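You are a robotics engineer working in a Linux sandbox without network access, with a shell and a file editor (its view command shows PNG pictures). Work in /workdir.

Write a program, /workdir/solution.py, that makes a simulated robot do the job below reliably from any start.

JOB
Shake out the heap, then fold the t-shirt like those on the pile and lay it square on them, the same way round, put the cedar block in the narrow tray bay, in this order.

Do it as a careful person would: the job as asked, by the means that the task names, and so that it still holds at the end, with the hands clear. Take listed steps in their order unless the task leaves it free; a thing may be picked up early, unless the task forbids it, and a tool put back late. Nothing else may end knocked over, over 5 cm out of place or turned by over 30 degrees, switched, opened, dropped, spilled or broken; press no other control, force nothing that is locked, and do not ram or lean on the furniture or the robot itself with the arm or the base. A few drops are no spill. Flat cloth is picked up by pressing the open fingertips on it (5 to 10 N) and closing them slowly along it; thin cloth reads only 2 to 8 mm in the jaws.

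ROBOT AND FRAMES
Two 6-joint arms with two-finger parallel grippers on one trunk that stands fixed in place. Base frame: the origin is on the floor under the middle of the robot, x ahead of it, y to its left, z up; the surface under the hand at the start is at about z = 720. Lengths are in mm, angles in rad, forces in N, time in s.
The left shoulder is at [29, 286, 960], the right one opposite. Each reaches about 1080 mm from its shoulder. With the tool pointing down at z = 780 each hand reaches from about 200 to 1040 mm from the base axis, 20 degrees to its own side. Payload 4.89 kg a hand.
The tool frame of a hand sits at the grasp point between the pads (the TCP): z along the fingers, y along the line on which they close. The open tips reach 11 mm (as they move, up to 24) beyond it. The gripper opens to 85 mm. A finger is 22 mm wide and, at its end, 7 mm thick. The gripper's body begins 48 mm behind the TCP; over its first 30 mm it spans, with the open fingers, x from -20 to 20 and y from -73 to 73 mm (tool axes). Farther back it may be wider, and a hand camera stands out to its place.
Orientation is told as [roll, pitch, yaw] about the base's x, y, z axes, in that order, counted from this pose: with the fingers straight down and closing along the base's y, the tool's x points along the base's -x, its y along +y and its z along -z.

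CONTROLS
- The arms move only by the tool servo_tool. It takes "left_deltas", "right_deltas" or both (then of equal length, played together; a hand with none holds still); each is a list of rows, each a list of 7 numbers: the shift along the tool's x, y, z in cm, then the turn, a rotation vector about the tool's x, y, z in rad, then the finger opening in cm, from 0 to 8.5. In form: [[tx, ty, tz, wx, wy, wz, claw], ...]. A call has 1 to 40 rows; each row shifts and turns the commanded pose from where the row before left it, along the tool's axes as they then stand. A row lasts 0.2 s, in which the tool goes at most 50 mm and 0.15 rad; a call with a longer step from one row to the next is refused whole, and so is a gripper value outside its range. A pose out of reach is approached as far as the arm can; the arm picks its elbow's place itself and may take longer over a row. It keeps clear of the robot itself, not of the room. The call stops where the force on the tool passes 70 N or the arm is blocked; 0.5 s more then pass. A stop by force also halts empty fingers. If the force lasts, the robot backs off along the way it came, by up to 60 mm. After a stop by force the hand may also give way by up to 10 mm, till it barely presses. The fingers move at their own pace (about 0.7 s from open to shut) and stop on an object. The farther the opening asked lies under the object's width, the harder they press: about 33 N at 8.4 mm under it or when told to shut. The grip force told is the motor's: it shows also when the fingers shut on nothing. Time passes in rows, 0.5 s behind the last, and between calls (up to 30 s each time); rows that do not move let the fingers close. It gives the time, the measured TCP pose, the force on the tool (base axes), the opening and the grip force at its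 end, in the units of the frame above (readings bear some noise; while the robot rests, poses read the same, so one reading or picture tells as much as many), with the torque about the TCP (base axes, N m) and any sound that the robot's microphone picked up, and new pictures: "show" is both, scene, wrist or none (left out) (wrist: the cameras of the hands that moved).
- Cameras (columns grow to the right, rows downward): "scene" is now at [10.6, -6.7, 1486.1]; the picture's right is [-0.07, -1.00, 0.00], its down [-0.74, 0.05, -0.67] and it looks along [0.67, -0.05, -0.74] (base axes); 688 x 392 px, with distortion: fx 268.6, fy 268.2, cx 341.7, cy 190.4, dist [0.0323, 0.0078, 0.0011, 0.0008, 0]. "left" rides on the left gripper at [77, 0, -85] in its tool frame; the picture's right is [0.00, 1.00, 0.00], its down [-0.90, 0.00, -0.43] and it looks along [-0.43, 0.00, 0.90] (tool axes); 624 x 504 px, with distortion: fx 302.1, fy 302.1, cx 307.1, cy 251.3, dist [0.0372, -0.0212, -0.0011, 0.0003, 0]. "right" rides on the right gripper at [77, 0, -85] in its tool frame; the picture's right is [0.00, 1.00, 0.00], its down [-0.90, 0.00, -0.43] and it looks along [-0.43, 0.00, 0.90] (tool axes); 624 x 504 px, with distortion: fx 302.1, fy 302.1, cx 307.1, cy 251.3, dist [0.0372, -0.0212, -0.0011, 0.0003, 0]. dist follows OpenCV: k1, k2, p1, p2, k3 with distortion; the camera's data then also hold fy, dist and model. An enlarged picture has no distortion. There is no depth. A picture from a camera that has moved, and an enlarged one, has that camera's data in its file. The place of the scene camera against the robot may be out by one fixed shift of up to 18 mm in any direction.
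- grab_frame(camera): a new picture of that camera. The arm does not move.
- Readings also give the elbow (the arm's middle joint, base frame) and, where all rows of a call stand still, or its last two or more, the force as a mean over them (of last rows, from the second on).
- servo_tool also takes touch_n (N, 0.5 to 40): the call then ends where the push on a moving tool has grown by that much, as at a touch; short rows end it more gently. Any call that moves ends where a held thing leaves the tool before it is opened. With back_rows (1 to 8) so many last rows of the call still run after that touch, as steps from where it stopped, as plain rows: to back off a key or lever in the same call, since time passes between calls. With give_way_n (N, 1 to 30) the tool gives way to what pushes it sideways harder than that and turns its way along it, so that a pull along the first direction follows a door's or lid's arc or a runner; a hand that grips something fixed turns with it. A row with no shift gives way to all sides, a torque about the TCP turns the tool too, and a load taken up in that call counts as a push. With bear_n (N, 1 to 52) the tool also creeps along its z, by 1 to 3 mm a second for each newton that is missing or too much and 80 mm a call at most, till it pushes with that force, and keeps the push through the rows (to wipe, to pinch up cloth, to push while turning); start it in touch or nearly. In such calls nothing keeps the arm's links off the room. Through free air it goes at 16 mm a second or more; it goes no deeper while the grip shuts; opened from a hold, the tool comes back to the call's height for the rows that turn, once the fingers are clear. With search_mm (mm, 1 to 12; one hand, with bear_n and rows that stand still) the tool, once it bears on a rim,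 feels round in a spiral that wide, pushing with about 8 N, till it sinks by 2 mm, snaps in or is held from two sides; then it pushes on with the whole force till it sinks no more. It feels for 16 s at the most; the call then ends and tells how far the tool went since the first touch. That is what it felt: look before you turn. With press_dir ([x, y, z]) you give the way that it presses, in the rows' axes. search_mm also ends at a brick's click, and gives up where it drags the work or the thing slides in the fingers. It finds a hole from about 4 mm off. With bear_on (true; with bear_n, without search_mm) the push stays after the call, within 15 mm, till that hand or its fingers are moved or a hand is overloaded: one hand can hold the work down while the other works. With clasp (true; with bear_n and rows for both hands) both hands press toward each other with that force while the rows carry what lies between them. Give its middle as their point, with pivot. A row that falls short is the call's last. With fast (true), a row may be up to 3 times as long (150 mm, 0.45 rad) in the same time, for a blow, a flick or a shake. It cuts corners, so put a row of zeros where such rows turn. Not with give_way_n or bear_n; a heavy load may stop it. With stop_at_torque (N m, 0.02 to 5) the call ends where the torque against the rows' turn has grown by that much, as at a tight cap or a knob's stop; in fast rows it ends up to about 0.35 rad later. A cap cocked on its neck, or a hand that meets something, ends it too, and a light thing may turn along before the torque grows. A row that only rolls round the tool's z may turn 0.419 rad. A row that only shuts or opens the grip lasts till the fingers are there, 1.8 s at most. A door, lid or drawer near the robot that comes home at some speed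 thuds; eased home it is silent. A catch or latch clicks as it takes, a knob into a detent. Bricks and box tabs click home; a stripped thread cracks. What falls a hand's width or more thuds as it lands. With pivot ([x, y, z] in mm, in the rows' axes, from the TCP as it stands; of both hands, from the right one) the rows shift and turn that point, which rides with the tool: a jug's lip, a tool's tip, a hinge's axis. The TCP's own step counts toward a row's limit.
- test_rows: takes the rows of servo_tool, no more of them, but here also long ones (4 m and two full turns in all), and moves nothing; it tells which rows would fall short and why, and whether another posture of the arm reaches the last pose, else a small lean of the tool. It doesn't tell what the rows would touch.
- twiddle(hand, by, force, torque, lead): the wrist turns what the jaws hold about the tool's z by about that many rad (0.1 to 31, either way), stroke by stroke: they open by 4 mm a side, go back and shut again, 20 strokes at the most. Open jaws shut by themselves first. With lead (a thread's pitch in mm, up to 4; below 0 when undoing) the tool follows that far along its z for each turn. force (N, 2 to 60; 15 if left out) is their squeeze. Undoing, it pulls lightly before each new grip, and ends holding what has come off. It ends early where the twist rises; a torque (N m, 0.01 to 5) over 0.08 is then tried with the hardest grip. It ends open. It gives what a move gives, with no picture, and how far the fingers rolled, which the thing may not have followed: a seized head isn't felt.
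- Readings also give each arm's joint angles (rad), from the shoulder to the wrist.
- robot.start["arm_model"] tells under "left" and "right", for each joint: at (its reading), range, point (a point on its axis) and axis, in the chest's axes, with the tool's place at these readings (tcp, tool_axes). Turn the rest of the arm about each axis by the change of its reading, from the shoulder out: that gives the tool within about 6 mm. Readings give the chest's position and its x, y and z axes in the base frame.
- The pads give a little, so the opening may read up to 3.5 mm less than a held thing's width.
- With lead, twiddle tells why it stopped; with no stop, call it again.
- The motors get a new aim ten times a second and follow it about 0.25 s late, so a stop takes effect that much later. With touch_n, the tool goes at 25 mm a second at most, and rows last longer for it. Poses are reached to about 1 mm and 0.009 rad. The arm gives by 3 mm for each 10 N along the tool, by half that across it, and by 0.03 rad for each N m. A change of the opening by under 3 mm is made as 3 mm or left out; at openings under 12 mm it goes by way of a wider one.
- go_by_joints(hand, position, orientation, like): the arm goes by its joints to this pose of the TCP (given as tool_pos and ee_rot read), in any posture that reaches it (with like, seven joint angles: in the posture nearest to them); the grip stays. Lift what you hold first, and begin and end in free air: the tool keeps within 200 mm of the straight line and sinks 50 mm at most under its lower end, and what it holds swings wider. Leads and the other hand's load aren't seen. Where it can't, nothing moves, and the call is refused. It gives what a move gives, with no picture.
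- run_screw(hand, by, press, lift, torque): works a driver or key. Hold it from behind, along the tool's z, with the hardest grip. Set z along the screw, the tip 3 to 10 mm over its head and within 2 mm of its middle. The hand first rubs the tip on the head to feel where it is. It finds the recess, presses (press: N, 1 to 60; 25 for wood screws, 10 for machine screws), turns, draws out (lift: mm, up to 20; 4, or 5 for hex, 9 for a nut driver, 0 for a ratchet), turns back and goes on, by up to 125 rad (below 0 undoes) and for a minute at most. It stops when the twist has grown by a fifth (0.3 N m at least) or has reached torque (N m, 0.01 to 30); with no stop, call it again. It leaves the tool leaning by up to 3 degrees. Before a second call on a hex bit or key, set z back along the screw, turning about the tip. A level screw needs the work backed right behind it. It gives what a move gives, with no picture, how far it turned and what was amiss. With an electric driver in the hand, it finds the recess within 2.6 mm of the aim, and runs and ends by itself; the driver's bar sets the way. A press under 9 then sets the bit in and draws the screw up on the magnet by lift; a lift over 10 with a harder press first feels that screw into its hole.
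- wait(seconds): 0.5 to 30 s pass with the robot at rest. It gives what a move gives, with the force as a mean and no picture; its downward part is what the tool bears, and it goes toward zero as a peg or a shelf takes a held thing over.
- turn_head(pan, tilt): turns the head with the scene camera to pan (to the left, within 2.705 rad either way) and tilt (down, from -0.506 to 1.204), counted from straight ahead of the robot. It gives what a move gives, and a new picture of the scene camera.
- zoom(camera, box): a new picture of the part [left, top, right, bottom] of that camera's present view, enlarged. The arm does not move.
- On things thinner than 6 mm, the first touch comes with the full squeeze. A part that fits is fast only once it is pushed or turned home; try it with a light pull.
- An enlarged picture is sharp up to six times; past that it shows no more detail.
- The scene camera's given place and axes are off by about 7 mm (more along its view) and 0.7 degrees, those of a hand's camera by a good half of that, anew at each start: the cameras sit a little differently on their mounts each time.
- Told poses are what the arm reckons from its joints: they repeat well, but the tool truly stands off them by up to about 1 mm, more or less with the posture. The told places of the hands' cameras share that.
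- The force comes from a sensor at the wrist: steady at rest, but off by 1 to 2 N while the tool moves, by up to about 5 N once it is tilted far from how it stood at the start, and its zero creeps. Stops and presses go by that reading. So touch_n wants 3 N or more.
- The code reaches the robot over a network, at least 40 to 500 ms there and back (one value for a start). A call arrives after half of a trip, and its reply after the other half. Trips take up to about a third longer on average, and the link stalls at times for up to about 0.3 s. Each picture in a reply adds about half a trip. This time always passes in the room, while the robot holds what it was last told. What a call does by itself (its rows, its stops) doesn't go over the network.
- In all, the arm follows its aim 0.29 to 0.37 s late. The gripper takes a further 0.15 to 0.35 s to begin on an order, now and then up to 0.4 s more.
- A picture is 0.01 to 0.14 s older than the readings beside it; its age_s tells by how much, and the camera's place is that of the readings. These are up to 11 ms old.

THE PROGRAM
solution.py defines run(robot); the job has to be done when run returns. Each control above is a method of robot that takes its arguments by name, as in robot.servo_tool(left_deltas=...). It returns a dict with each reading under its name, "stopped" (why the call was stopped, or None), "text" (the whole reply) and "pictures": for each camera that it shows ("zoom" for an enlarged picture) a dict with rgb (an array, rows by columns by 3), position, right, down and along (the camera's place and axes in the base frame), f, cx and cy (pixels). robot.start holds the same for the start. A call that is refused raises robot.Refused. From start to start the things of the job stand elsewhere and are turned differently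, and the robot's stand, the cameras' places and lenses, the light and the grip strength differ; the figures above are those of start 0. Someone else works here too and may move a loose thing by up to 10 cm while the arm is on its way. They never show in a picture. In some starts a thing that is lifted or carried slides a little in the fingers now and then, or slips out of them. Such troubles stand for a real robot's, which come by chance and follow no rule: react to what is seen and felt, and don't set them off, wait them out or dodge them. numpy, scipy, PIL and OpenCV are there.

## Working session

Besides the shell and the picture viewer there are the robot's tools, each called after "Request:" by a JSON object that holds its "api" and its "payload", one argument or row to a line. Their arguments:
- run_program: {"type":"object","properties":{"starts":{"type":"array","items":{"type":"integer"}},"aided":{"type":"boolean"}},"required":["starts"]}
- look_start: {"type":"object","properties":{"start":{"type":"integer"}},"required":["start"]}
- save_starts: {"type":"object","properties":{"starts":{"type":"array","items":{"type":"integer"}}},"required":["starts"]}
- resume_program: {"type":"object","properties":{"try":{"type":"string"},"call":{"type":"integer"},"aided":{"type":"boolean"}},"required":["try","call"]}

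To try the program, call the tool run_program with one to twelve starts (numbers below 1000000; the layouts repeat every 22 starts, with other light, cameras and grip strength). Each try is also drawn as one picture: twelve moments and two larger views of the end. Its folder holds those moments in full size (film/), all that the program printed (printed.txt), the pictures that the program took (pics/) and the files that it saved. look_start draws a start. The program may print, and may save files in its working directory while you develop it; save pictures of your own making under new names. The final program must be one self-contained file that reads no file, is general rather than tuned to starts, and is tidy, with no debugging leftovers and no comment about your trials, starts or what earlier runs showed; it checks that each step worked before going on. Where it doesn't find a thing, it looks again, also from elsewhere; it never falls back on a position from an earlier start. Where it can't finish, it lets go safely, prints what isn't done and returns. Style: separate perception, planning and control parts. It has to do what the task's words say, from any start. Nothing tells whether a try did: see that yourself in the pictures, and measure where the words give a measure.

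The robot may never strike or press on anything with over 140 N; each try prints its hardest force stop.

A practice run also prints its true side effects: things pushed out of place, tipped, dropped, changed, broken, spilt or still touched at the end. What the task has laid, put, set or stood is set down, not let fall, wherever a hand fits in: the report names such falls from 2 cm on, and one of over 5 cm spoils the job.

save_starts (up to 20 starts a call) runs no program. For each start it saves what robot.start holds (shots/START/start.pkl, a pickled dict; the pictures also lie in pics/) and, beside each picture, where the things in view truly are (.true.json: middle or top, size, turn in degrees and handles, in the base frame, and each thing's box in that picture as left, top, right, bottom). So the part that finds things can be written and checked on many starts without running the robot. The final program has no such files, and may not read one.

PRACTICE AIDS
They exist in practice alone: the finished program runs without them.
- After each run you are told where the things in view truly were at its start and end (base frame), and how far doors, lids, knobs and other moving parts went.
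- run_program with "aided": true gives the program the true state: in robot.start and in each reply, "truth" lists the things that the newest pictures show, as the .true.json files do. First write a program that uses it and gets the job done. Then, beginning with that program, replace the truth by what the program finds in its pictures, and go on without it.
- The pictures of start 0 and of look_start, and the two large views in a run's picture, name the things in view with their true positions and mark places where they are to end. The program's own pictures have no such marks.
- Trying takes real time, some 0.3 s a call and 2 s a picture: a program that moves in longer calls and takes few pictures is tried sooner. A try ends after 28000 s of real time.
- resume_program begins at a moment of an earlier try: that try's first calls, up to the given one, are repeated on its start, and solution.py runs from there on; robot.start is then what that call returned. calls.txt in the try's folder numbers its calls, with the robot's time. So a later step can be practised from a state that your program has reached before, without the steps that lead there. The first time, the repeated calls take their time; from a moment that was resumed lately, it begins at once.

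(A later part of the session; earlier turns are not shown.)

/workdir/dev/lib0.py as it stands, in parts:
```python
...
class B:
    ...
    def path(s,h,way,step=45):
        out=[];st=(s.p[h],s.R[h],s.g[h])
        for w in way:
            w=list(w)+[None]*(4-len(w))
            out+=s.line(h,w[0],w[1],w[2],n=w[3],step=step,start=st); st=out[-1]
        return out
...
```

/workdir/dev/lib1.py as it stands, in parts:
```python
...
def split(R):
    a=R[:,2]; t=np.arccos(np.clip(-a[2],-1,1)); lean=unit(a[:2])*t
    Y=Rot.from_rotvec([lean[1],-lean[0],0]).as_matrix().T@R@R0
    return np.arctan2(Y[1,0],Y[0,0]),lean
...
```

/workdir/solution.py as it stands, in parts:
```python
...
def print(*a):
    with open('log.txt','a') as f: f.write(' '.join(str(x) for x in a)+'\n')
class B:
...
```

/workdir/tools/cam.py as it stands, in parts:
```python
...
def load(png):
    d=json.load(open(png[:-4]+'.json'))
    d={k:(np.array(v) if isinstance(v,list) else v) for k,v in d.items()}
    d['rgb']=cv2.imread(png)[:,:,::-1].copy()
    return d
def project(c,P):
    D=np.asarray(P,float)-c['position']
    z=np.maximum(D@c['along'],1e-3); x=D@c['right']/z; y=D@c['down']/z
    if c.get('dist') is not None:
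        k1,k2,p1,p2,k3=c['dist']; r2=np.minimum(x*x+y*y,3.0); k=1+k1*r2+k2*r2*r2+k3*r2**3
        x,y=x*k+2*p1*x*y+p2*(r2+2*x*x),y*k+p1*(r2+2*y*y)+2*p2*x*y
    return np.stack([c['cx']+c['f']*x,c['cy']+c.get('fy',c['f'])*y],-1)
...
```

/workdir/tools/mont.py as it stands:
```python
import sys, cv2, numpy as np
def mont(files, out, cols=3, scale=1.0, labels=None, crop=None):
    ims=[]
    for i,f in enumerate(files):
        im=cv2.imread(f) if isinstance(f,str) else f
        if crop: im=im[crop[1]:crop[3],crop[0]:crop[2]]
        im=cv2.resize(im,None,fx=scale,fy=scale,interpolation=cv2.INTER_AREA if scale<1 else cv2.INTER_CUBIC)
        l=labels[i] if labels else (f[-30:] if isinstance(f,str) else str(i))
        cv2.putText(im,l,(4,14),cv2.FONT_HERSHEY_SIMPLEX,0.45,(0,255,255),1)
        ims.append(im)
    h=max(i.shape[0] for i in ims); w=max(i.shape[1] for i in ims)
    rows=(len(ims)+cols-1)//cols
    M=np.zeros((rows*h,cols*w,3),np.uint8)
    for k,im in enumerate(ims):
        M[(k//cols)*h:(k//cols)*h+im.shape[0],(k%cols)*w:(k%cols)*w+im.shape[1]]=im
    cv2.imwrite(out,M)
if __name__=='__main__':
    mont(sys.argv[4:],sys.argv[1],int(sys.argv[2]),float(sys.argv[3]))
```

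View /workdir/v/lay.png

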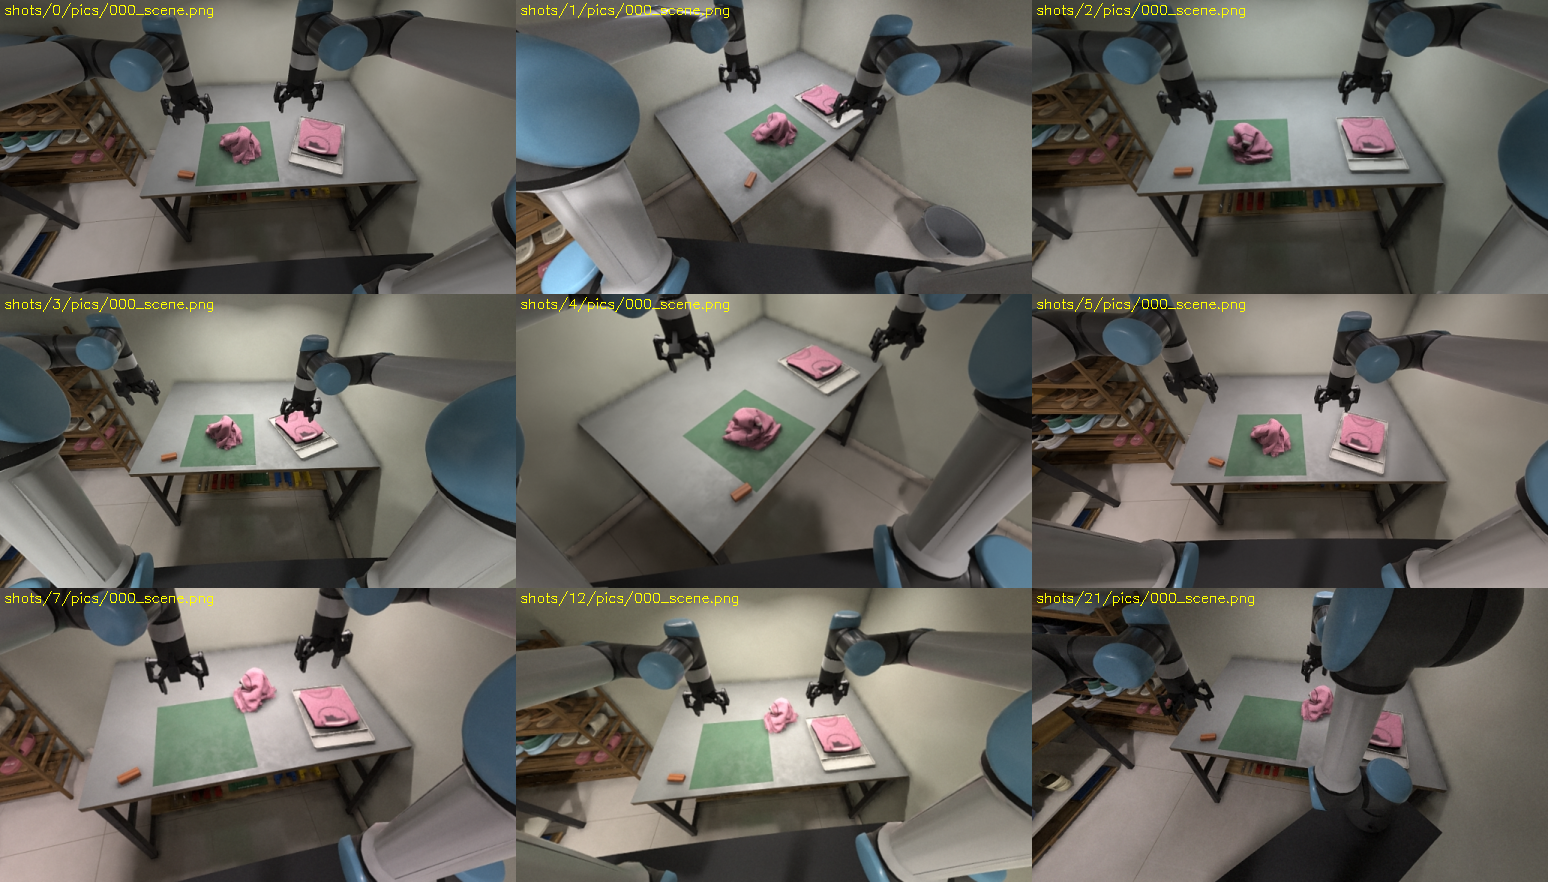

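```bash
cd /workdir; sed -n '/^def run/,$p' solution.py | head -50; cat > dev/fitcaps.py <<'E'
import numpy as np,pickle,re
from scipy.optimize import minimize
SIDE={'left':1.0,'right':-1.0}
def unit(v): return v/(np.linalg.norm(v)+1e-12)
def skeleton(h,p,R):
    s=SIDE[h]; a=R[:,2]; base=np.array([60,420*s,960.]); wc=p-242*a; w=wc-base
    r=max(np.hypot(w[0],w[1]),140); th=np.arctan2(w[1],w[0])+s*np.arcsin(134/r)
    u=np.array([np.cos(th),np.sin(th),0]); n=np.array([-u[1],u[0],0]); Z=np.array([0,0,1.])
    w2=wc-100*unit(np.cross(a,n)); w1=w2+127*s*n
    x,z=(w1-base)@u,w1[2]-960; d=min(np.hypot(x,z),816.9)
    e=np.arctan2(z,x)+np.arccos((425**2+d*d-392**2)/(2*425*d))
    el=base+425*(np.cos(e)*u+np.sin(e)*Z)
    return dict(upper=(base-138*s*n,el-138*s*n),elbow=(el-138*s*n,el-7*s*n),fore=(el-7*s*n,w1),w1=(w1,w2),w2=(w2-50*unit(wc-w2),wc),w3=(wc-50*a,p-130*a),
      body=(p-90*a-25*R[:,1],p-90*a+25*R[:,1]),fing=(p-50*a,p),knuck=(p-40*a-40*R[:,1],p-40*a+40*R[:,1]),cam=(p+R@[77,0,-85],p+R@[40,0,-110]))
def pts(sk): return np.array([[a+(b-a)*t for t in np.linspace(0,1,9)] for a,b in sk.values()])
D=[];Y=[];G=[]
for f in('runs/009_start0','runs/009_start22'):
  for poses,text,g in pickle.load(open(f+'/samples.pkl','rb')):
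    m=re.findall(r'\(row (\d+): ([^;]*);',text)
    first=min([int(a) for a,b in m]) if m else 99
    meet=any(int(a)==first and 'other arm' in b for a,b in m)
    for k in range(max(0,min(first,29)-4),min(first,28)):
        if k+1==first and not meet: continue
        A=pts(skeleton('left',*poses['left'][k])); B=pts(skeleton('right',*poses['right'][k]))
        d=np.linalg.norm(A[:,None,:,None]-B[None,:,None,:],axis=-1).min((2,3))
        D.append(d);Y.append(k+1==first);G.append(g)
D=np.array(D);Y=np.array(Y);print(len(Y),Y.sum())
names=list(skeleton('left',np.array([600,0,800.]),np.diag([-1.,1,-1])))
def marg(r): return (D-r[:,None]-r[None,:]).reshape(len(D),-1).min(1)
def cost(r):
    m=marg(r); return np.sum(np.logaddexp(0,m[Y]/3))*4+np.sum(np.logaddexp(0,-m[~Y]/3))+0.002*np.sum((r-r0)**2)
r0=np.array([65,65,55,55,55,55,45,20,25,30.])
r=minimize(cost,r0,method='Powell').x
print(dict(zip(names,r.round(0))))
m=marg(r); print('fail margins',np.sort(m[Y]).round(0)[-25:]); print('ok margins',np.sort(m[~Y]).round(0)[:40])
import collections
idx=(D-r[:,None]-r[None,:]).reshape(len(D),-1).argmin(1)
print(collections.Counter((names[i//10],names[i%10]) for i in idx[Y]))
E
python3 dev/fitcaps.py
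```

```text
def run(robot):
    b=B(robot); rng=np.random.default_rng(variant(robot)); out=[]
    b.go(dict(left=dict(p=[650,300,1000]),right=dict(p=[650,-300,1000])))
    for k in range(260):
        c=np.array([rng.uniform(580,900),rng.uniform(-100,250)]); a=rng.uniform(-1.8,1.8); d=np.array([np.sin(a),np.cos(a)])
        z=rng.choice([750,750,850,1100]); rows={}; poses={}
        for h in HANDS:
            yaw=rng.uniform(-1.7,1.7); lean=rng.normal(0,0.25,2); zz=z+rng.uniform(0,30)
            pts=[P(c+SIDE[h]*d*s,zz) for s in np.linspace(230,25,28)]
            p,R=b.p[h],b.R[h]; rows[h]=[]; poses[h]=[]
            for q in pts:
                Q=orient(yaw,autolean(h,q,lean,808))
                rows[h].append([float(v) for v in(*(R.T@(q-p)/10),*Rot.from_matrix(R.T@Q).as_rotvec(),k%2*4.0)]); p,R=q,Q; poses[h].append((q,Q))
        try: r=robot.test_rows(left_deltas=rows['left'],right_deltas=rows['right']); txt=r['text']
        except robot.Refused as e: txt='REFUSED '+str(e)
        out.append((poses,txt,k%2))
    pickle.dump(out,open('samples.pkl','wb'))
1464 123
{'upper': np.float64(118.0), 'elbow': np.float64(65.0), 'fore': np.float64(45.0), 'w1': np.float64(40.0), 'w2': np.float64(23.0), 'w3': np.float64(31.0), 'body': np.float64(-2.0), 'fing': np.float64(2.0), 'knuck': np.float64(-6.0), 'cam': np.float64(-18.0)}
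fail margins [13. 13. 14. 14. 14. 14. 14. 15. 15. 15. 15. 15. 16. 16. 16. 16. 17. 18.
 18. 18. 20. 20. 20. 24. 28.]
ok margins [-70. -67. -67. -65. -65. -64. -64. -63. -63. -63. -63. -62. -61. -61.
 -61. -60. -60. -59. -59. -59. -59. -59. -58. -58. -58. -57. -57. -57.
 -57. -57. -56. -56. -56. -56. -55. -55. -54. -54. -54. -54.]
Counter({('w3', 'w3'): 33, ('w1', 'w3'): 19, ('w2', 'w3'): 17, ('w3', 'w2'): 16, ('w3', 'w1'): 15, ('upper', 'w3'): 13, ('w3', 'upper'): 3, ('upper', 'w1'): 2, ('w3', 'cam'): 2, ('w3', 'fore'): 1, ('upper', 'cam'): 1, ('fore', 'w3'): 1})
```

```bash
cd /workdir; cat > dev/fitcaps2.py <<'E'
exec(open('dev/fitcaps.py').read().split('D=[];Y')[0])
names=list(skeleton('left',np.array([600,0,800.]),np.diag([-1.,1,-1])))
n=0
for f in('runs/009_start0',):
  for poses,text,g in pickle.load(open(f+'/samples.pkl','rb'))[:70]:
    m=re.findall(r'\(row (\d+): ([^;]*);',text)
    first=min([int(a) for a,b in m]) if m else 99
    meet=any(int(a)==first and 'other arm' in b for a,b in m)
    k=min(first,28)-1
    A=pts(skeleton('left',*poses['left'][k])); B=pts(skeleton('right',*poses['right'][k]))
    d=np.linalg.norm(A[:,None,:,None]-B[None,:,None,:],axis=-1).min((2,3))
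    i=d[:6,:6].argmin()
    print(first,meet,g,'tcp',round(np.linalg.norm(poses['left'][k][0]-poses['right'][k][0])),names[i//6],names[i%6],round(d[:6,:6].min()),'w3w3',round(d[5,5]),'body',round(d[6,6]),'cam',round(min(d[9].min(),d[:,9].min())),re.findall(r'(left|right) hand would fall short: row ([\d, ]+)',text))
E
python3 dev/fitcaps2.py
```

```text
99 False 0 tcp 51 w2 w3 13 w3w3 66 body 28 cam 23 []
99 False 1 tcp 55 w2 w3 16 w3w3 49 body 31 cam 20 []
1 False 0 tcp 460 w3 w3 192 w3w3 192 body 344 cam 174 [('left', '10 '), ('right', '1 ')]
99 False 1 tcp 51 w3 w3 174 w3w3 174 body 118 cam 59 []
99 False 0 tcp 50 w3 w3 71 w3w3 71 body 17 cam 21 []
21 True 1 tcp 158 w2 w3 76 w3w3 135 body 118 cam 49 [('left', '21, 22, 23 '), ('right', '22, 23 ')]
27 True 0 tcp 69 w3 w2 77 w3w3 83 body 40 cam 67 [('left', '27, 28 '), ('right', '28 ')]
1 False 1 tcp 460 w3 w3 211 w3w3 211 body 336 cam 236 [('right', '1, 2, 3, 4, 5, 6, 7, 8, 9, 10, 11, 12, 13, 14, 15, 16, 17, 18, 19, 20, 21 ')]
99 False 0 tcp 51 w2 w2 6 w3w3 13 body 5 cam 36 []
99 False 1 tcp 53 w3 w3 102 w3w3 102 body 72 cam 10 []
12 True 0 tcp 294 w3 w2 52 w3w3 185 body 217 cam 221 [('left', '12 ')]
99 False 1 tcp 54 w3 w3 101 w3w3 101 body 60 cam 27 []
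1 True 0 tcp 460 upper w3 127 w3w3 464 body 422 cam 255 [('left', '1, 2, 20, 21, 22 '), ('right', '21, 22 ')]
99 False 1 tcp 50 w2 w2 24 w3w3 35 body 27 cam 32 []
99 False 0 tcp 50 w3 w3 90 w3w3 90 body 56 cam 17 []
18 True 1 tcp 202 w2 w3 74 w3w3 78 body 131 cam 86 [('left', '18, 19, 20 '), ('right', '19, 20 ')]
24 True 0 tcp 111 w3 w3 76 w3w3 76 body 66 cam 23 [('left', '24 ')]
1 False 1 tcp 460 w3 w3 423 w3w3 423 body 393 cam 379 [('right', '1, 2, 3, 4, 5, 6, 7, 8, 9, 10, 11, 12, 13, 14, 15 ')]
99 False 0 tcp 57 w2 w3 11 w3w3 39 body 43 cam 43 []
99 False 1 tcp 54 w3 w3 107 w3w3 107 body 60 cam 39 []
99 False 0 tcp 51 w1 w3 4 w3w3 40 body 19 cam 24 []
99 False 1 tcp 52 w3 w3 72 w3w3 72 body 48 cam 10 []
99 False 0 tcp 50 w3 w3 50 w3w3 50 body 12 cam 58 []
99 False 1 tcp 51 w3 w3 76 w3w3 76 body 28 cam 18 []
1 False 0 tcp 461 w3 w3 235 w3w3 235 body 373 cam 266 [('right', '1, 2, 3, 4, 5, 6, 7, 8 ')]
99 False 1 tcp 50 w3 w3 81 w3w3 81 body 42 cam 59 []
99 False 0 tcp 50 w2 w3 37 w3w3 84 body 46 cam 42 []
99 False 1 tcp 53 w2 w3 54 w3w3 65 body 55 cam 13 []
99 False 0 tcp 50 w3 w3 138 w3w3 138 body 86 cam 18 []
15 True 1 tcp 248 w3 w2 73 w3w3 219 body 200 cam 99 [('left', '16, 17 '), ('right', '15, 16 ')]
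28 True 0 tcp 50 w3 w2 69 w3w3 119 body 85 cam 8 [('left', '28 ')]
99 False 1 tcp 50 w3 w3 135 w3w3 135 body 94 cam 35 []
99 False 0 tcp 53 w3 w3 81 w3w3 81 body 42 cam 2 []
99 False 1 tcp 51 w3 w3 107 w3w3 107 body 43 cam 60 []
19 True 0 tcp 187 w3 w1 72 w3w3 116 body 137 cam 67 [('left', '19, 20, 21 '), ('right', '20, 21 ')]
27 True 1 tcp 66 w2 w2 79 w3w3 106 body 68 cam 112 [('left', '27 ')]
99 False 0 tcp 54 w3 w2 52 w3w3 59 body 28 cam 9 []
99 False 1 tcp 54 w2 w1 6 w3w3 44 body 38 cam 19 []
99 False 0 tcp 51 w3 w3 82 w3w3 82 body 57 cam 21 []
99 False 1 tcp 50 w3 w3 75 w3w3 75 body 25 cam 62 []
99 False 0 tcp 50 w3 w3 87 w3w3 87 body 42 cam 41 []
99 False 1 tcp 51 w3 w3 111 w3w3 111 body 75 cam 25 []
21 True 0 tcp 158 w3 w3 76 w3w3 76 body 92 cam 65 [('left', '21, 22, 23 '), ('right', '22, 23 ')]
99 False 1 tcp 50 w3 w3 79 w3w3 79 body 34 cam 9 []
1 False 0 tcp 460 w3 w3 305 w3w3 305 body 357 cam 282 [('right', '1, 2, 3, 4, 5, 6, 7, 8, 9, 10, 11, 12, 13, 14 ')]
1 True 1 tcp 460 w3 upper 44 w3w3 445 body 446 cam 195 [('left', '1, 18, 19, 20 '), ('right', '1, 19, 20 ')]
99 False 0 tcp 53 w3 w3 132 w3w3 132 body 68 cam 60 []
1 False 1 tcp 460 w3 w3 245 w3w3 245 body 334 cam 265 [('left', '1, 2, 3, 4, 5, 6, 7, 8 ')]
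99 False 0 tcp 50 w3 w3 54 w3w3 54 body 36 cam 4 []
99 False 1 tcp 50 w3 w3 126 w3w3 126 body 62 cam 96 []
8 True 0 tcp 354 w3 w2 64 w3w3 142 body 239 cam 109 [('left', '8, 9, 10 '), ('right', '9, 10 ')]
99 False 1 tcp 52 w3 w3 179 w3w3 179 body 98 cam 109 []
99 False 0 tcp 55 w2 w3 63 w3w3 124 body 55 cam 83 []
99 False 1 tcp 52 w2 w3 100 w3w3 136 body 78 cam 43 []
99 False 0 tcp 51 w3 w3 173 w3w3 173 body 93 cam 80 []
26 True 1 tcp 80 w3 w2 69 w3w3 106 body 59 cam 92 [('left', '26, 27, 28 '), ('right', '27, 28 ')]
99 False 0 tcp 50 w2 w2 61 w3w3 62 body 34 cam 21 []
27 True 1 tcp 65 w3 w3 69 w3w3 69 body 26 cam 19 [('left', '28 '), ('right', '27, 28 ')]
99 False 0 tcp 51 w1 w2 13 w3w3 60 body 34 cam 26 []
99 False 1 tcp 50 w1 w3 12 w3w3 34 body 3 cam 30 []
1 False 0 tcp 460 w3 w3 242 w3w3 242 body 343 cam 227 [('left', '1, 2, 3, 4, 5, 6, 7, 8, 9 ')]
1 False 1 tcp 460 w3 w3 256 w3w3 256 body 352 cam 295 [('right', '1, 2, 3, 4, 5, 6, 7, 8, 9, 10, 11 ')]
21 True 0 tcp 156 w3 w2 67 w3w3 173 body 130 cam 132 [('left', '21 ')]
16 True 1 tcp 233 w2 w3 76 w3w3 93 body 143 cam 126 [('left', '16, 17, 18 '), ('right', '17, 18 ')]
99 False 0 tcp 56 w3 w3 78 w3w3 78 body 35 cam 25 []
1 True 1 tcp 460 upper w3 116 w3w3 371 body 426 cam 89 [('left', '1, 2 '), ('right', '1, 2 ')]
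99 False 0 tcp 53 w2 w2 12 w3w3 54 body 23 cam 42 []
14 True 1 tcp 263 w2 w3 43 w3w3 178 body 196 cam 164 [('left', '14, 15, 16 '), ('right', '15, 16 ')]
99 False 0 tcp 51 w3 w2 30 w3w3 56 body 27 cam 46 []
99 False 1 tcp 50 w3 w3 64 w3w3 64 body 23 cam 62 []
```

```bash
cd /workdir; ls runs/005_start0 runs/005_start0/pics | grep -v json; cat runs/005_start0/log.txt runs/005_start0/printed.txt 2>/dev/null| cut -c1-170 | head -40; ls v | head -80
```

```text
runs/005_start0:
calls.txt
film
film.png
pics
printed.txt
solution.py

runs/005_start0/pics:
000_left.png
000_right.png
000_scene.png
002_scene.png
006_scene.png
007_zoom.png
011_scene.png
012_zoom.png
017_scene.png
018_zoom.png
022_left.png
022_right.png
022_scene.png
023_scene.png
024_zoom.png
wall 683
variant 2
   TRUTH [[700, 110, 722], [718, 34, 721], [597, 12, 721], [768, 90, 723]] neck [642.0, -62.0, 721.0] open 0.17 top 847.0
 n=10 t=4.9 r32  L [695, 29, 806] F[0.3, 0.7, 0.2] o4.0 g32 R [550, -350, 1050] F[-0.2, 0.1, -0.2] o85.2 g0
 n=18 t=9.7 r76  L [695, 229, 901] F[0.0, 0.1, -0.5] o4.0 g32 R [696, -171, 950] F[-0.3, -0.2, 0.3] o85.2 g0
   TRUTH [[634, 163, 727], [714, 198, 753], [693, 32, 721], [652, 111, 725]] neck [771.0, 38.0, 742.0] open 0.17 top 895.0
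down n=8 t=12.5 r100  L [695, 229, 901] F[0.3, 0.6, -1.0] o4.0 g32 R [694, 44, 746] F[-0.4, -0.6, 4.9] o40.0 g0
pinch n=4 t=20.1 r172  L [695, 229, 901] F[0.3, 0.4, -0.7] o4.0 g33 R [694, 44, 748] F[-1.0, 1.4, 6.2] o5.6 g7
 n=30 t=28.4 r253  L [551, 420, 1001] F[0.0, 0.7, 0.4] o84.8 g0 R [694, -221, 902] F[0.1, 0.4, 0.0] o5.2 g5
   TRUTH [[670, 183, 722], [772, 63, 737], [700, -224, 874], [776, 191, 722]] neck [715.0, -58.0, 722.0] open 0.33 top 893.0
down n=10 t=33.0 r292  L [670, 170, 749] F[-1.1, -2.4, 14.0] o41.2 g3 R [694, -221, 902] F[0.4, 0.5, -0.1] o5.2 g5
pinch n=4 t=36.9 r330  L [670, 170, 752] F[0.3, -2.3, 5.5] o4.4 g33 R [694, -221, 902] F[0.1, 0.7, -0.3] o5.2 g5
 n=32 t=45.3 r408  L [695, 280, 800] F[-0.6, -0.3, -0.1] o4.4 g33 R [550, -419, 1000] F[0.4, 0.1, 0.1] o85.2 g0
   TRUTH [[688, 278, 721], [676, 69, 721], [732, -130, 721], [753, 234, 724]] neck [774.0, 39.0, 722.0] open 0.34 top 800.0
down n=15 t=50.0 r443  L [695, 280, 800] F[-0.5, -0.7, 0.2] o4.4 g32 R [685, 78, 748] F[-1.4, -1.6, 8.1] o40.4 g1
pinch n=4 t=53.6 r479  L [695, 280, 800] F[-0.5, -0.9, 0.0] o4.4 g32 R [685, 78, 751] F[0.7, 0.2, 4.9] o4.4 g33
 n=12 t=57.0 r506  L [642, 193, 1250] F[0.1, -15.4, -0.4] o4.8 g33 R [646, -58, 1250] F[0.0, 14.5, -1.2] o4.8 g33
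    SHORT left 6 ['time: 57.0', 'left_opening: 4.8', 'left_finger_force: 33.2', 'right_opening: 4.8', 'right_finger_force: 32.6']
stretch n=8 t=58.4 r515 stopped in row 3 (right hand): the force on the tool changed by as much as was asked; the commanded pose now lies on the row's line, as far along 
   TRUTH [[632, 196, 1165], [676, -15, 1114], [672, -121, 1033], [663, 214, 1094]] neck [715.0, -4.0, 1040.0] open 0.18 top 1256.0
sep 238.02477698810657
 n=6 t=61.2 r532  L [506, 189, 1199] F[0.8, -8.6, -0.3] o4.4 g33 R [507, -52, 1198] F[0.6, 8.1, -0.9] o4.4 g32
fling n=7 t=63.7 r554  L [507, 191, 754] F[0.6, -9.5, 2.0] o4.4 g34 R [507, -52, 754] F[1.1, 9.8, 1.1] o4.4 g33
 n=14 t=68.6 r576  L [776, 69, 1095] F[0.5, 0.2, 0.5] o85.2 g0 R [498, -450, 1002] F[0.2, 0.3, 0.0] o40.4 g0
   TRUTH [[573, 192, 725], [626, -10, 731], [726, -103, 725], [637, 184, 725]] neck [742.0, -6.0, 722.0] open 0.42 top 769.0
 n=12 t=72.5 r579  L [501, 479, 998] F[0.1, -0.6, -0.1] o85.2 g0 R [498, -450, 1002] F[-0.1, 0.4, 0.4] o40.4 g0
   TRUTH [[573, 192, 725], [626, -10, 731], [726, -103, 725], [637, 184, 725]] neck [742.0, -6.0, 722.0] open 0.42 top 769.0
wall 1263
a.png
b.png
lay.png
```

```bash
cd /workdir; for s in 0 5 8 9 10 14 16 22; do echo == $s; grep -E "variant|TRUTH|sep" runs/005_start$s/printed.txt | cut -c1-140; ls runs/005_start$s/pics | grep zoom.png | tr '\n' ' '; done; python3 - <<'E'
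import sys,glob; sys.path.insert(0,'tools')
from mont import mont
fs=[];ls=[]
for s in (5,8,9,10,14,16,22):
    z=sorted(glob.glob(f'runs/005_start{s}/pics/*zoom.png'))
    z=(z+[z[-1]]*5)[:5]
    fs+=z; ls+=[f'{s} '+f[-12:-9] for f in z]
mont(fs,'v/a.png',5,0.5,ls)
E
```

```text
== 0
variant 2
   TRUTH [[700, 110, 722], [718, 34, 721], [597, 12, 721], [768, 90, 723]] neck [642.0, -62.0, 721.0] open 0.17 top 847.0
   TRUTH [[634, 163, 727], [714, 198, 753], [693, 32, 721], [652, 111, 725]] neck [771.0, 38.0, 742.0] open 0.17 top 895.0
   TRUTH [[670, 183, 722], [772, 63, 737], [700, -224, 874], [776, 191, 722]] neck [715.0, -58.0, 722.0] open 0.33 top 893.0
   TRUTH [[688, 278, 721], [676, 69, 721], [732, -130, 721], [753, 234, 724]] neck [774.0, 39.0, 722.0] open 0.34 top 800.0
   TRUTH [[632, 196, 1165], [676, -15, 1114], [672, -121, 1033], [663, 214, 1094]] neck [715.0, -4.0, 1040.0] open 0.18 top 1256.0
sep 238.02477698810657
   TRUTH [[573, 192, 725], [626, -10, 731], [726, -103, 725], [637, 184, 725]] neck [742.0, -6.0, 722.0] open 0.42 top 769.0
   TRUTH [[573, 192, 725], [626, -10, 731], [726, -103, 725], [637, 184, 725]] neck [742.0, -6.0, 722.0] open 0.42 top 769.0
007_zoom.png 012_zoom.png 018_zoom.png 024_zoom.png == 5
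variant 2
   TRUTH [[650, 160, 722], [668, 84, 721], [547, 62, 721], [718, 140, 723]] neck [592.0, -12.0, 721.0] open 0.17 top 847.0
   TRUTH [[579, 232, 722], [664, 256, 753], [616, 111, 721], [620, 156, 725]] neck [668.0, 86.0, 742.0] open 0.16 top 898.0
   TRUTH [[586, 223, 728], [713, 84, 735], [632, -179, 868], [712, 235, 721]] neck [690.0, -13.0, 722.0] open 0.34 top 891.0
   TRUTH [[646, 330, 780], [665, 85, 733], [580, -137, 721], [649, 66, 742]] neck [760.0, -50.0, 722.0] open 0.39 top 790.0
   TRUTH [[602, 260, 1233], [542, 105, 1002], [545, 18, 945], [675, 38, 970]] neck [644.0, -32.0, 973.0] open 0.19 top 1247.0
sep 272.10363343991156
   TRUTH [[462, 264, 735], [663, 75, 723], [691, -6, 721], [734, 29, 739]] neck [722.0, -66.0, 747.0] open 0.48 top 770.0
   TRUTH [[462, 264, 735], [663, 75, 723], [691, -6, 721], [734, 29, 739]] neck [722.0, -66.0, 747.0] open 0.48 top 770.0
008_zoom.png 013_zoom.png 019_zoom.png 024_zoom.png == 8
variant 1
   TRUTH [[750, 160, 722], [768, 84, 721], [647, 62, 721], [818, 140, 723]] neck [692.0, -12.0, 721.0] open 0.17 top 847.0
   TRUTH [[682, 223, 729], [761, 250, 751], [744, 87, 721], [700, 160, 724]] neck [816.0, 84.0, 744.0] open 0.16 top 896.0
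   TRUTH [[726, 314, 732], [818, 114, 734], [749, -172, 871], [798, 215, 725]] neck [739.0, -37.0, 722.0] open 0.37 top 893.0
   TRUTH [[698, 380, 1094], [691, 147, 1004], [708, -116, 1223], [712, 358, 1208]] neck [700.0, 122.0, 1109.0] open 0.2 top 1247.0
sep 462.81194993358616
   TRUTH [[663, 340, 753], [792, 125, 724], [569, -122, 724], [589, 298, 743]] neck [691.0, 96.0, 726.0] open 0.42 top 772.0
   TRUTH [[663, 340, 753], [792, 125, 724], [569, -122, 724], [589, 298, 743]] neck [691.0, 96.0, 726.0] open 0.42 top 772.0
007_zoom.png 013_zoom.png 018_zoom.png == 9
variant 1
   TRUTH [[720, 16, 722], [702, 92, 721], [823, 114, 721], [652, 36, 723]] neck [778.0, 188.0, 721.0] open 0.17 top 848.0
   TRUTH [[772, 189, 738], [705, 253, 752], [761, 180, 721], [752, 58, 727]] neck [692.0, 225.0, 722.0] open 0.23 top 895.0
   TRUTH [[714, 99, 721], [818, 275, 722], [655, 292, 721], [725, -154, 883]] neck [692.0, 32.0, 722.0] open 0.42 top 897.0
   TRUTH [[680, -15, 879], [708, 316, 886], [689, 392, 1227], [682, -119, 1233]] neck [668.0, 138.0, 1141.0] open 0.17 top 1249.0
sep 499.70071610701115
   TRUTH [[726, -11, 722], [760, 308, 721], [549, 390, 721], [531, -122, 730]] neck [622.0, 132.0, 722.0] open 0.62 top 757.0
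   TRUTH [[726, -11, 722], [760, 308, 721], [549, 390, 721], [531, -122, 730]] neck [622.0, 132.0, 722.0] open 0.62 top 757.0
007_zoom.png 013_zoom.png 018_zoom.png == 10
variant 1
   TRUTH [[720, 16, 722], [702, 92, 721], [823, 114, 721], [652, 36, 723]] neck [778.0, 188.0, 721.0] open 0.17 top 848.0
   TRUTH [[778, 201, 722], [705, 248, 762], [745, 201, 721], [765, 71, 728]] neck [679.0, 226.0, 722.0] open 0.23 top 897.0
   TRUTH [[694, 144, 729], [826, 252, 722], [652, 267, 721], [723, -154, 883]] neck [701.0, 12.0, 722.0] open 0.33 top 899.0
   TRUTH [[671, 13, 890], [708, 338, 907], [686, 387, 1219], [681, -110, 1233]] neck [672.0, 144.0, 1131.0] open 0.15 top 1252.0
sep 484.9023439023096
   TRUTH [[763, -28, 722], [770, 307, 722], [547, 381, 721], [527, -119, 727]] neck [624.0, 130.0, 722.0] open 0.63 top 754.0
   TRUTH [[763, -28, 722], [770, 307, 722], [547, 381, 721], [527, -119, 727]] neck [624.0, 130.0, 722.0] open 0.63 top 754.0
007_zoom.png 013_zoom.png 018_zoom.png == 14
variant 2
   TRUTH [[750, 160, 722], [768, 84, 721], [647, 62, 721], [818, 140, 723]] neck [692.0, -12.0, 721.0] open 0.17 top 847.0
   TRUTH [[690, 235, 722], [770, 253, 753], [741, 111, 721], [742, 199, 724]] neck [752.0, 110.0, 738.0] open 0.16 top 899.0
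   TRUTH [[732, 240, 722], [722, 58, 721], [743, -173, 871], [807, -57, 721]] neck [754.0, -170.0, 890.0] open 0.31 top 896.0
   TRUTH [[735, 234, 726], [728, 204, 724], [689, -116, 728], [826, 6, 721]] neck [786.0, -171.0, 732.0] open 0.39 top 793.0
   TRUTH [[752, 304, 1103], [741, 293, 1035], [659, 290, 748], [705, 318, 785]] neck [681.0, 202.0, 740.0] open 0.13 top 1236.0
sep 327.9338840660995
   TRUTH [[665, 297, 779], [739, 268, 763], [595, 291, 721], [619, 357, 739]] neck [624.0, 208.0, 734.0] open 0.19 top 786.0
   TRUTH [[665, 297, 779], [739, 268, 763], [595, 291, 721], [619, 357, 739]] neck [624.0, 208.0, 734.0] open 0.19 top 786.0
007_zoom.png 012_zoom.png 018_zoom.png 024_zoom.png == 16
variant 0
   TRUTH [[720, 16, 722], [702, 92, 721], [823, 114, 721], [652, 36, 723]] neck [778.0, 188.0, 721.0] open 0.17 top 848.0
   TRUTH [[780, 188, 729], [709, 244, 757], [741, 210, 721], [770, 64, 728]] neck [675.0, 225.0, 722.0] open 0.23 top 895.0
   TRUTH [[676, 137, 728], [802, 273, 722], [644, 277, 721], [723, -153, 885]] neck [704.0, 15.0, 722.0] open 0.38 top 901.0
   TRUTH [[670, 0, 891], [717, 322, 908], [684, 386, 1224], [679, -115, 1234]] neck [685.0, 141.0, 1144.0] open 0.15 top 1252.0
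sep 489.9020003960776
   TRUTH [[866, -19, 722], [874, 319, 730], [542, 390, 725], [529, -108, 727]] neck [624.0, 144.0, 722.0] open 0.73 top 754.0
   TRUTH [[866, -19, 722], [874, 319, 730], [542, 390, 725], [529, -108, 727]] neck [624.0, 144.0, 722.0] open 0.73 top 754.0
008_zoom.png 014_zoom.png 019_zoom.png == 22
variant 2
   TRUTH [[700, 110, 722], [718, 34, 721], [597, 12, 721], [768, 90, 723]] neck [642.0, -62.0, 721.0] open 0.17 top 847.0
   TRUTH [[632, 187, 722], [707, 202, 750], [668, 63, 721], [654, 120, 725]] neck [728.0, 50.0, 741.0] open 0.16 top 899.0
   TRUTH [[676, 160, 723], [775, 66, 736], [691, -218, 868], [784, 199, 721]] neck [712.0, -60.0, 722.0] open 0.32 top 892.0
   TRUTH [[698, 297, 758], [680, 76, 721], [648, -100, 721], [720, 268, 721]] neck [754.0, 54.0, 722.0] open 0.32 top 802.0
   TRUTH [[663, 205, 1208], [638, 61, 947], [675, -120, 1026], [707, 204, 1118]] neck [696.0, -37.0, 1098.0] open 0.17 top 1252.0
sep 231.60084850844382
   TRUTH [[538, 224, 730], [790, 70, 731], [706, -111, 735], [651, 213, 730]] neck [648.0, -34.0, 749.0] open 0.44 top 765.0
   TRUTH [[538, 224, 730], [790, 70, 731], [706, -111, 735], [651, 213, 730]] neck [648.0, -34.0, 749.0] open 0.44 top 765.0
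007_zoom.png 012_zoom.png 018_zoom.png 023_zoom.png 
```

View /workdir/v/a.png

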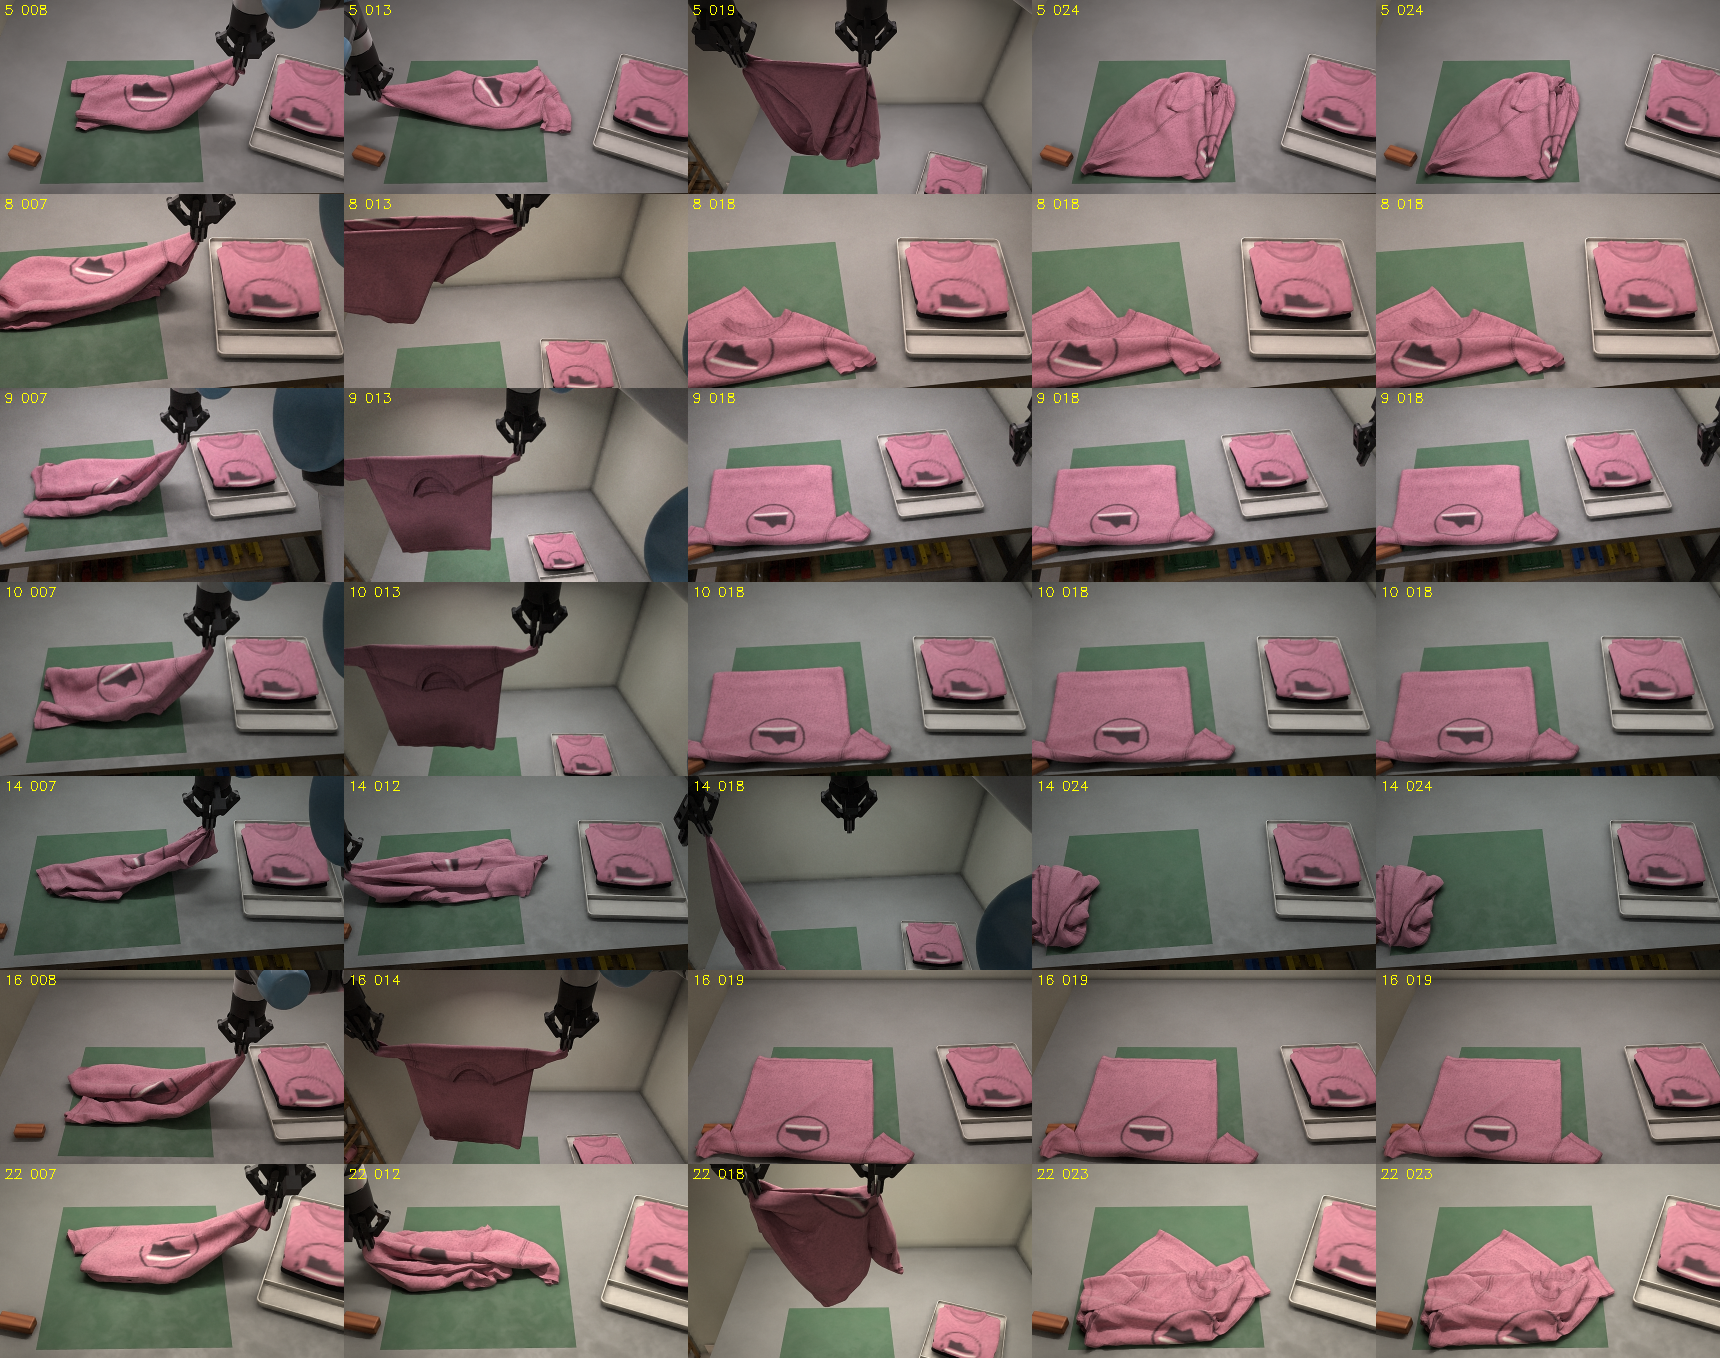

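```bash
cd /workdir; ls runs/006_start16/pics runs/007_start16/pics runs/008_start16/pics | grep -v json | tr '\n' ' '; python3 tools/mont.py v/a.png 3 0.8 runs/005_start0/pics/022_left.png runs/005_start0/pics/000_left.png  $(ls runs/007_start16/pics/*left.png | tail -2) $(ls runs/008_start16/pics/*left.png | tail -2)
```

```text
runs/006_start16/pics: 024_zoom.png 025_scene.png 026_left.png 026_right.png 027_left.png 027_right.png 029_scene.png 030_scene.png 032_left.png 032_right.png 032_scene.png 033_scene.png 034_zoom.png  runs/007_start16/pics: 025_zoom.png 026_scene.png 027_left.png 027_right.png 028_left.png 028_right.png 030_scene.png 032_scene.png 033_zoom.png 034_left.png 034_right.png 035_left.png 035_right.png 037_left.png 037_scene.png 039_right.png 039_scene.png 041_scene.png 042_zoom.png 043_left.png 043_right.png 044_left.png 044_right.png 046_left.png 046_scene.png 048_right.png 048_scene.png 050_scene.png 051_zoom.png  runs/008_start16/pics: 025_zoom.png 026_scene.png 033_scene.png 034_zoom.png 038_scene.png 042_scene.png 046_scene.png 049_scene.png 050_scene.png 051_zoom.png 052_left.png 052_right.png 053_left.png 053_right.png 055_scene.png 057_scene.png 058_zoom.png 059_right.png 059_scene.png 060_right.png 060_scene.png 061_right.png 061_scene.png 062_zoom.png 
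```

View /workdir/v/a.png

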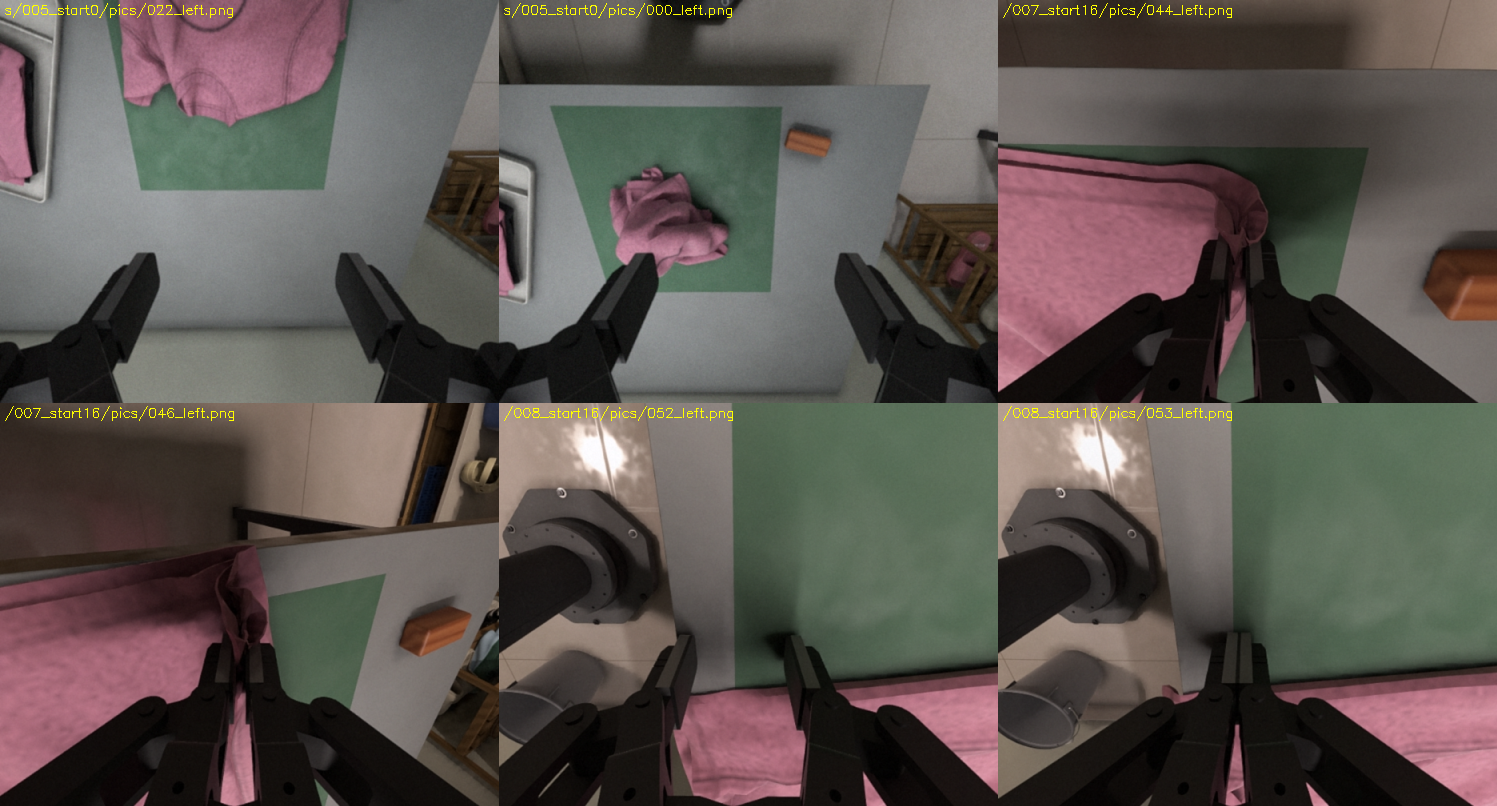

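```bash
cd /workdir; cat > dev/colstat.py <<'E'
import numpy as np,cv2,pickle,json,sys
sys.path.insert(0,'tools'); from cam import project
out={}
for s in range(24):
    st=pickle.load(open(f'shots/{s}/start.pkl','rb')); T={t['name']:t for c in('scene','left','right') for t in json.load(open(f'shots/{s}/pics/000_{c}.true.json'))['things']}
    for cam,c in st['pictures'].items():
        c={k:(np.array(v) if k in('position','right','down','along') else v) for k,v in c.items()}
        im=cv2.blur(c['rgb'].astype(np.float32),(3,3))
        h=np.array(T['pink t-shirt']['centre']); b=np.array(T['cedar block']['centre']); 
        bay=T['narrow tray bay']; d=np.radians(bay['yaw']+90); d=np.array([np.cos(d),np.sin(d),0])
        for name,p in dict(pile=np.array(T['folded pink t-shirt']['centre'])+d*50+[0,0,10],block=b+[0,0,10],bay=np.array(bay['top'])).items():
            u,v=project(c,p)
            if 5<u<im.shape[1]-5 and 5<v<(300 if cam!='scene' else 380) and cam!='scene':
                r,g,bb=im[int(v),int(u)]; out.setdefault(name,[]).append((s,(r-g)/(r+g),(bb-g)/(bb+g),g))
for k,v in out.items():
    v=np.array(v); print(k,len(v)); print(np.percentile(v[:,1:],[0,5,50,95,100],axis=0).round(2).T)
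for s in range(22):
    T={t['name']:t for c in('scene','left','right') for t in json.load(open(f'shots/{s}/pics/000_{c}.true.json'))['things']}
    p=T['folded pink t-shirt']; d=np.radians(p['yaw']+90); e=np.array([np.cos(d),np.sin(d)]); c=np.array(p['centre'][:2])
    R=np.array([60,-420])
    print(s,'pile',c,'dir',round(p['yaw']+90),'tray',T['white clothes tray']['yaw']+90,'near/far r',round(np.linalg.norm(c-122*e-R)),round(np.linalg.norm(c+122*e-R)),'block',T['cedar block']['centre'][:2],T['cedar block']['yaw'],'r',round(np.linalg.norm(T['cedar block']['centre'][:2]-R)),'heap',T['pink t-shirt']['centre'][:2])
E
python3 dev/colstat.py
```

```text
Traceback (most recent call last):
  File "/workdir/dev/colstat.py", line 11, in <module>
    for name,p in dict(pile=np.array(T['folded pink t-shirt']['centre'])+d*50+[0,0,10],block=b+[0,0,10],bay=np.array(bay['top'])).items():
                                     ~^^^^^^^^^^^^^^^^^^^^^^^
KeyError: 'folded pink t-shirt'
```

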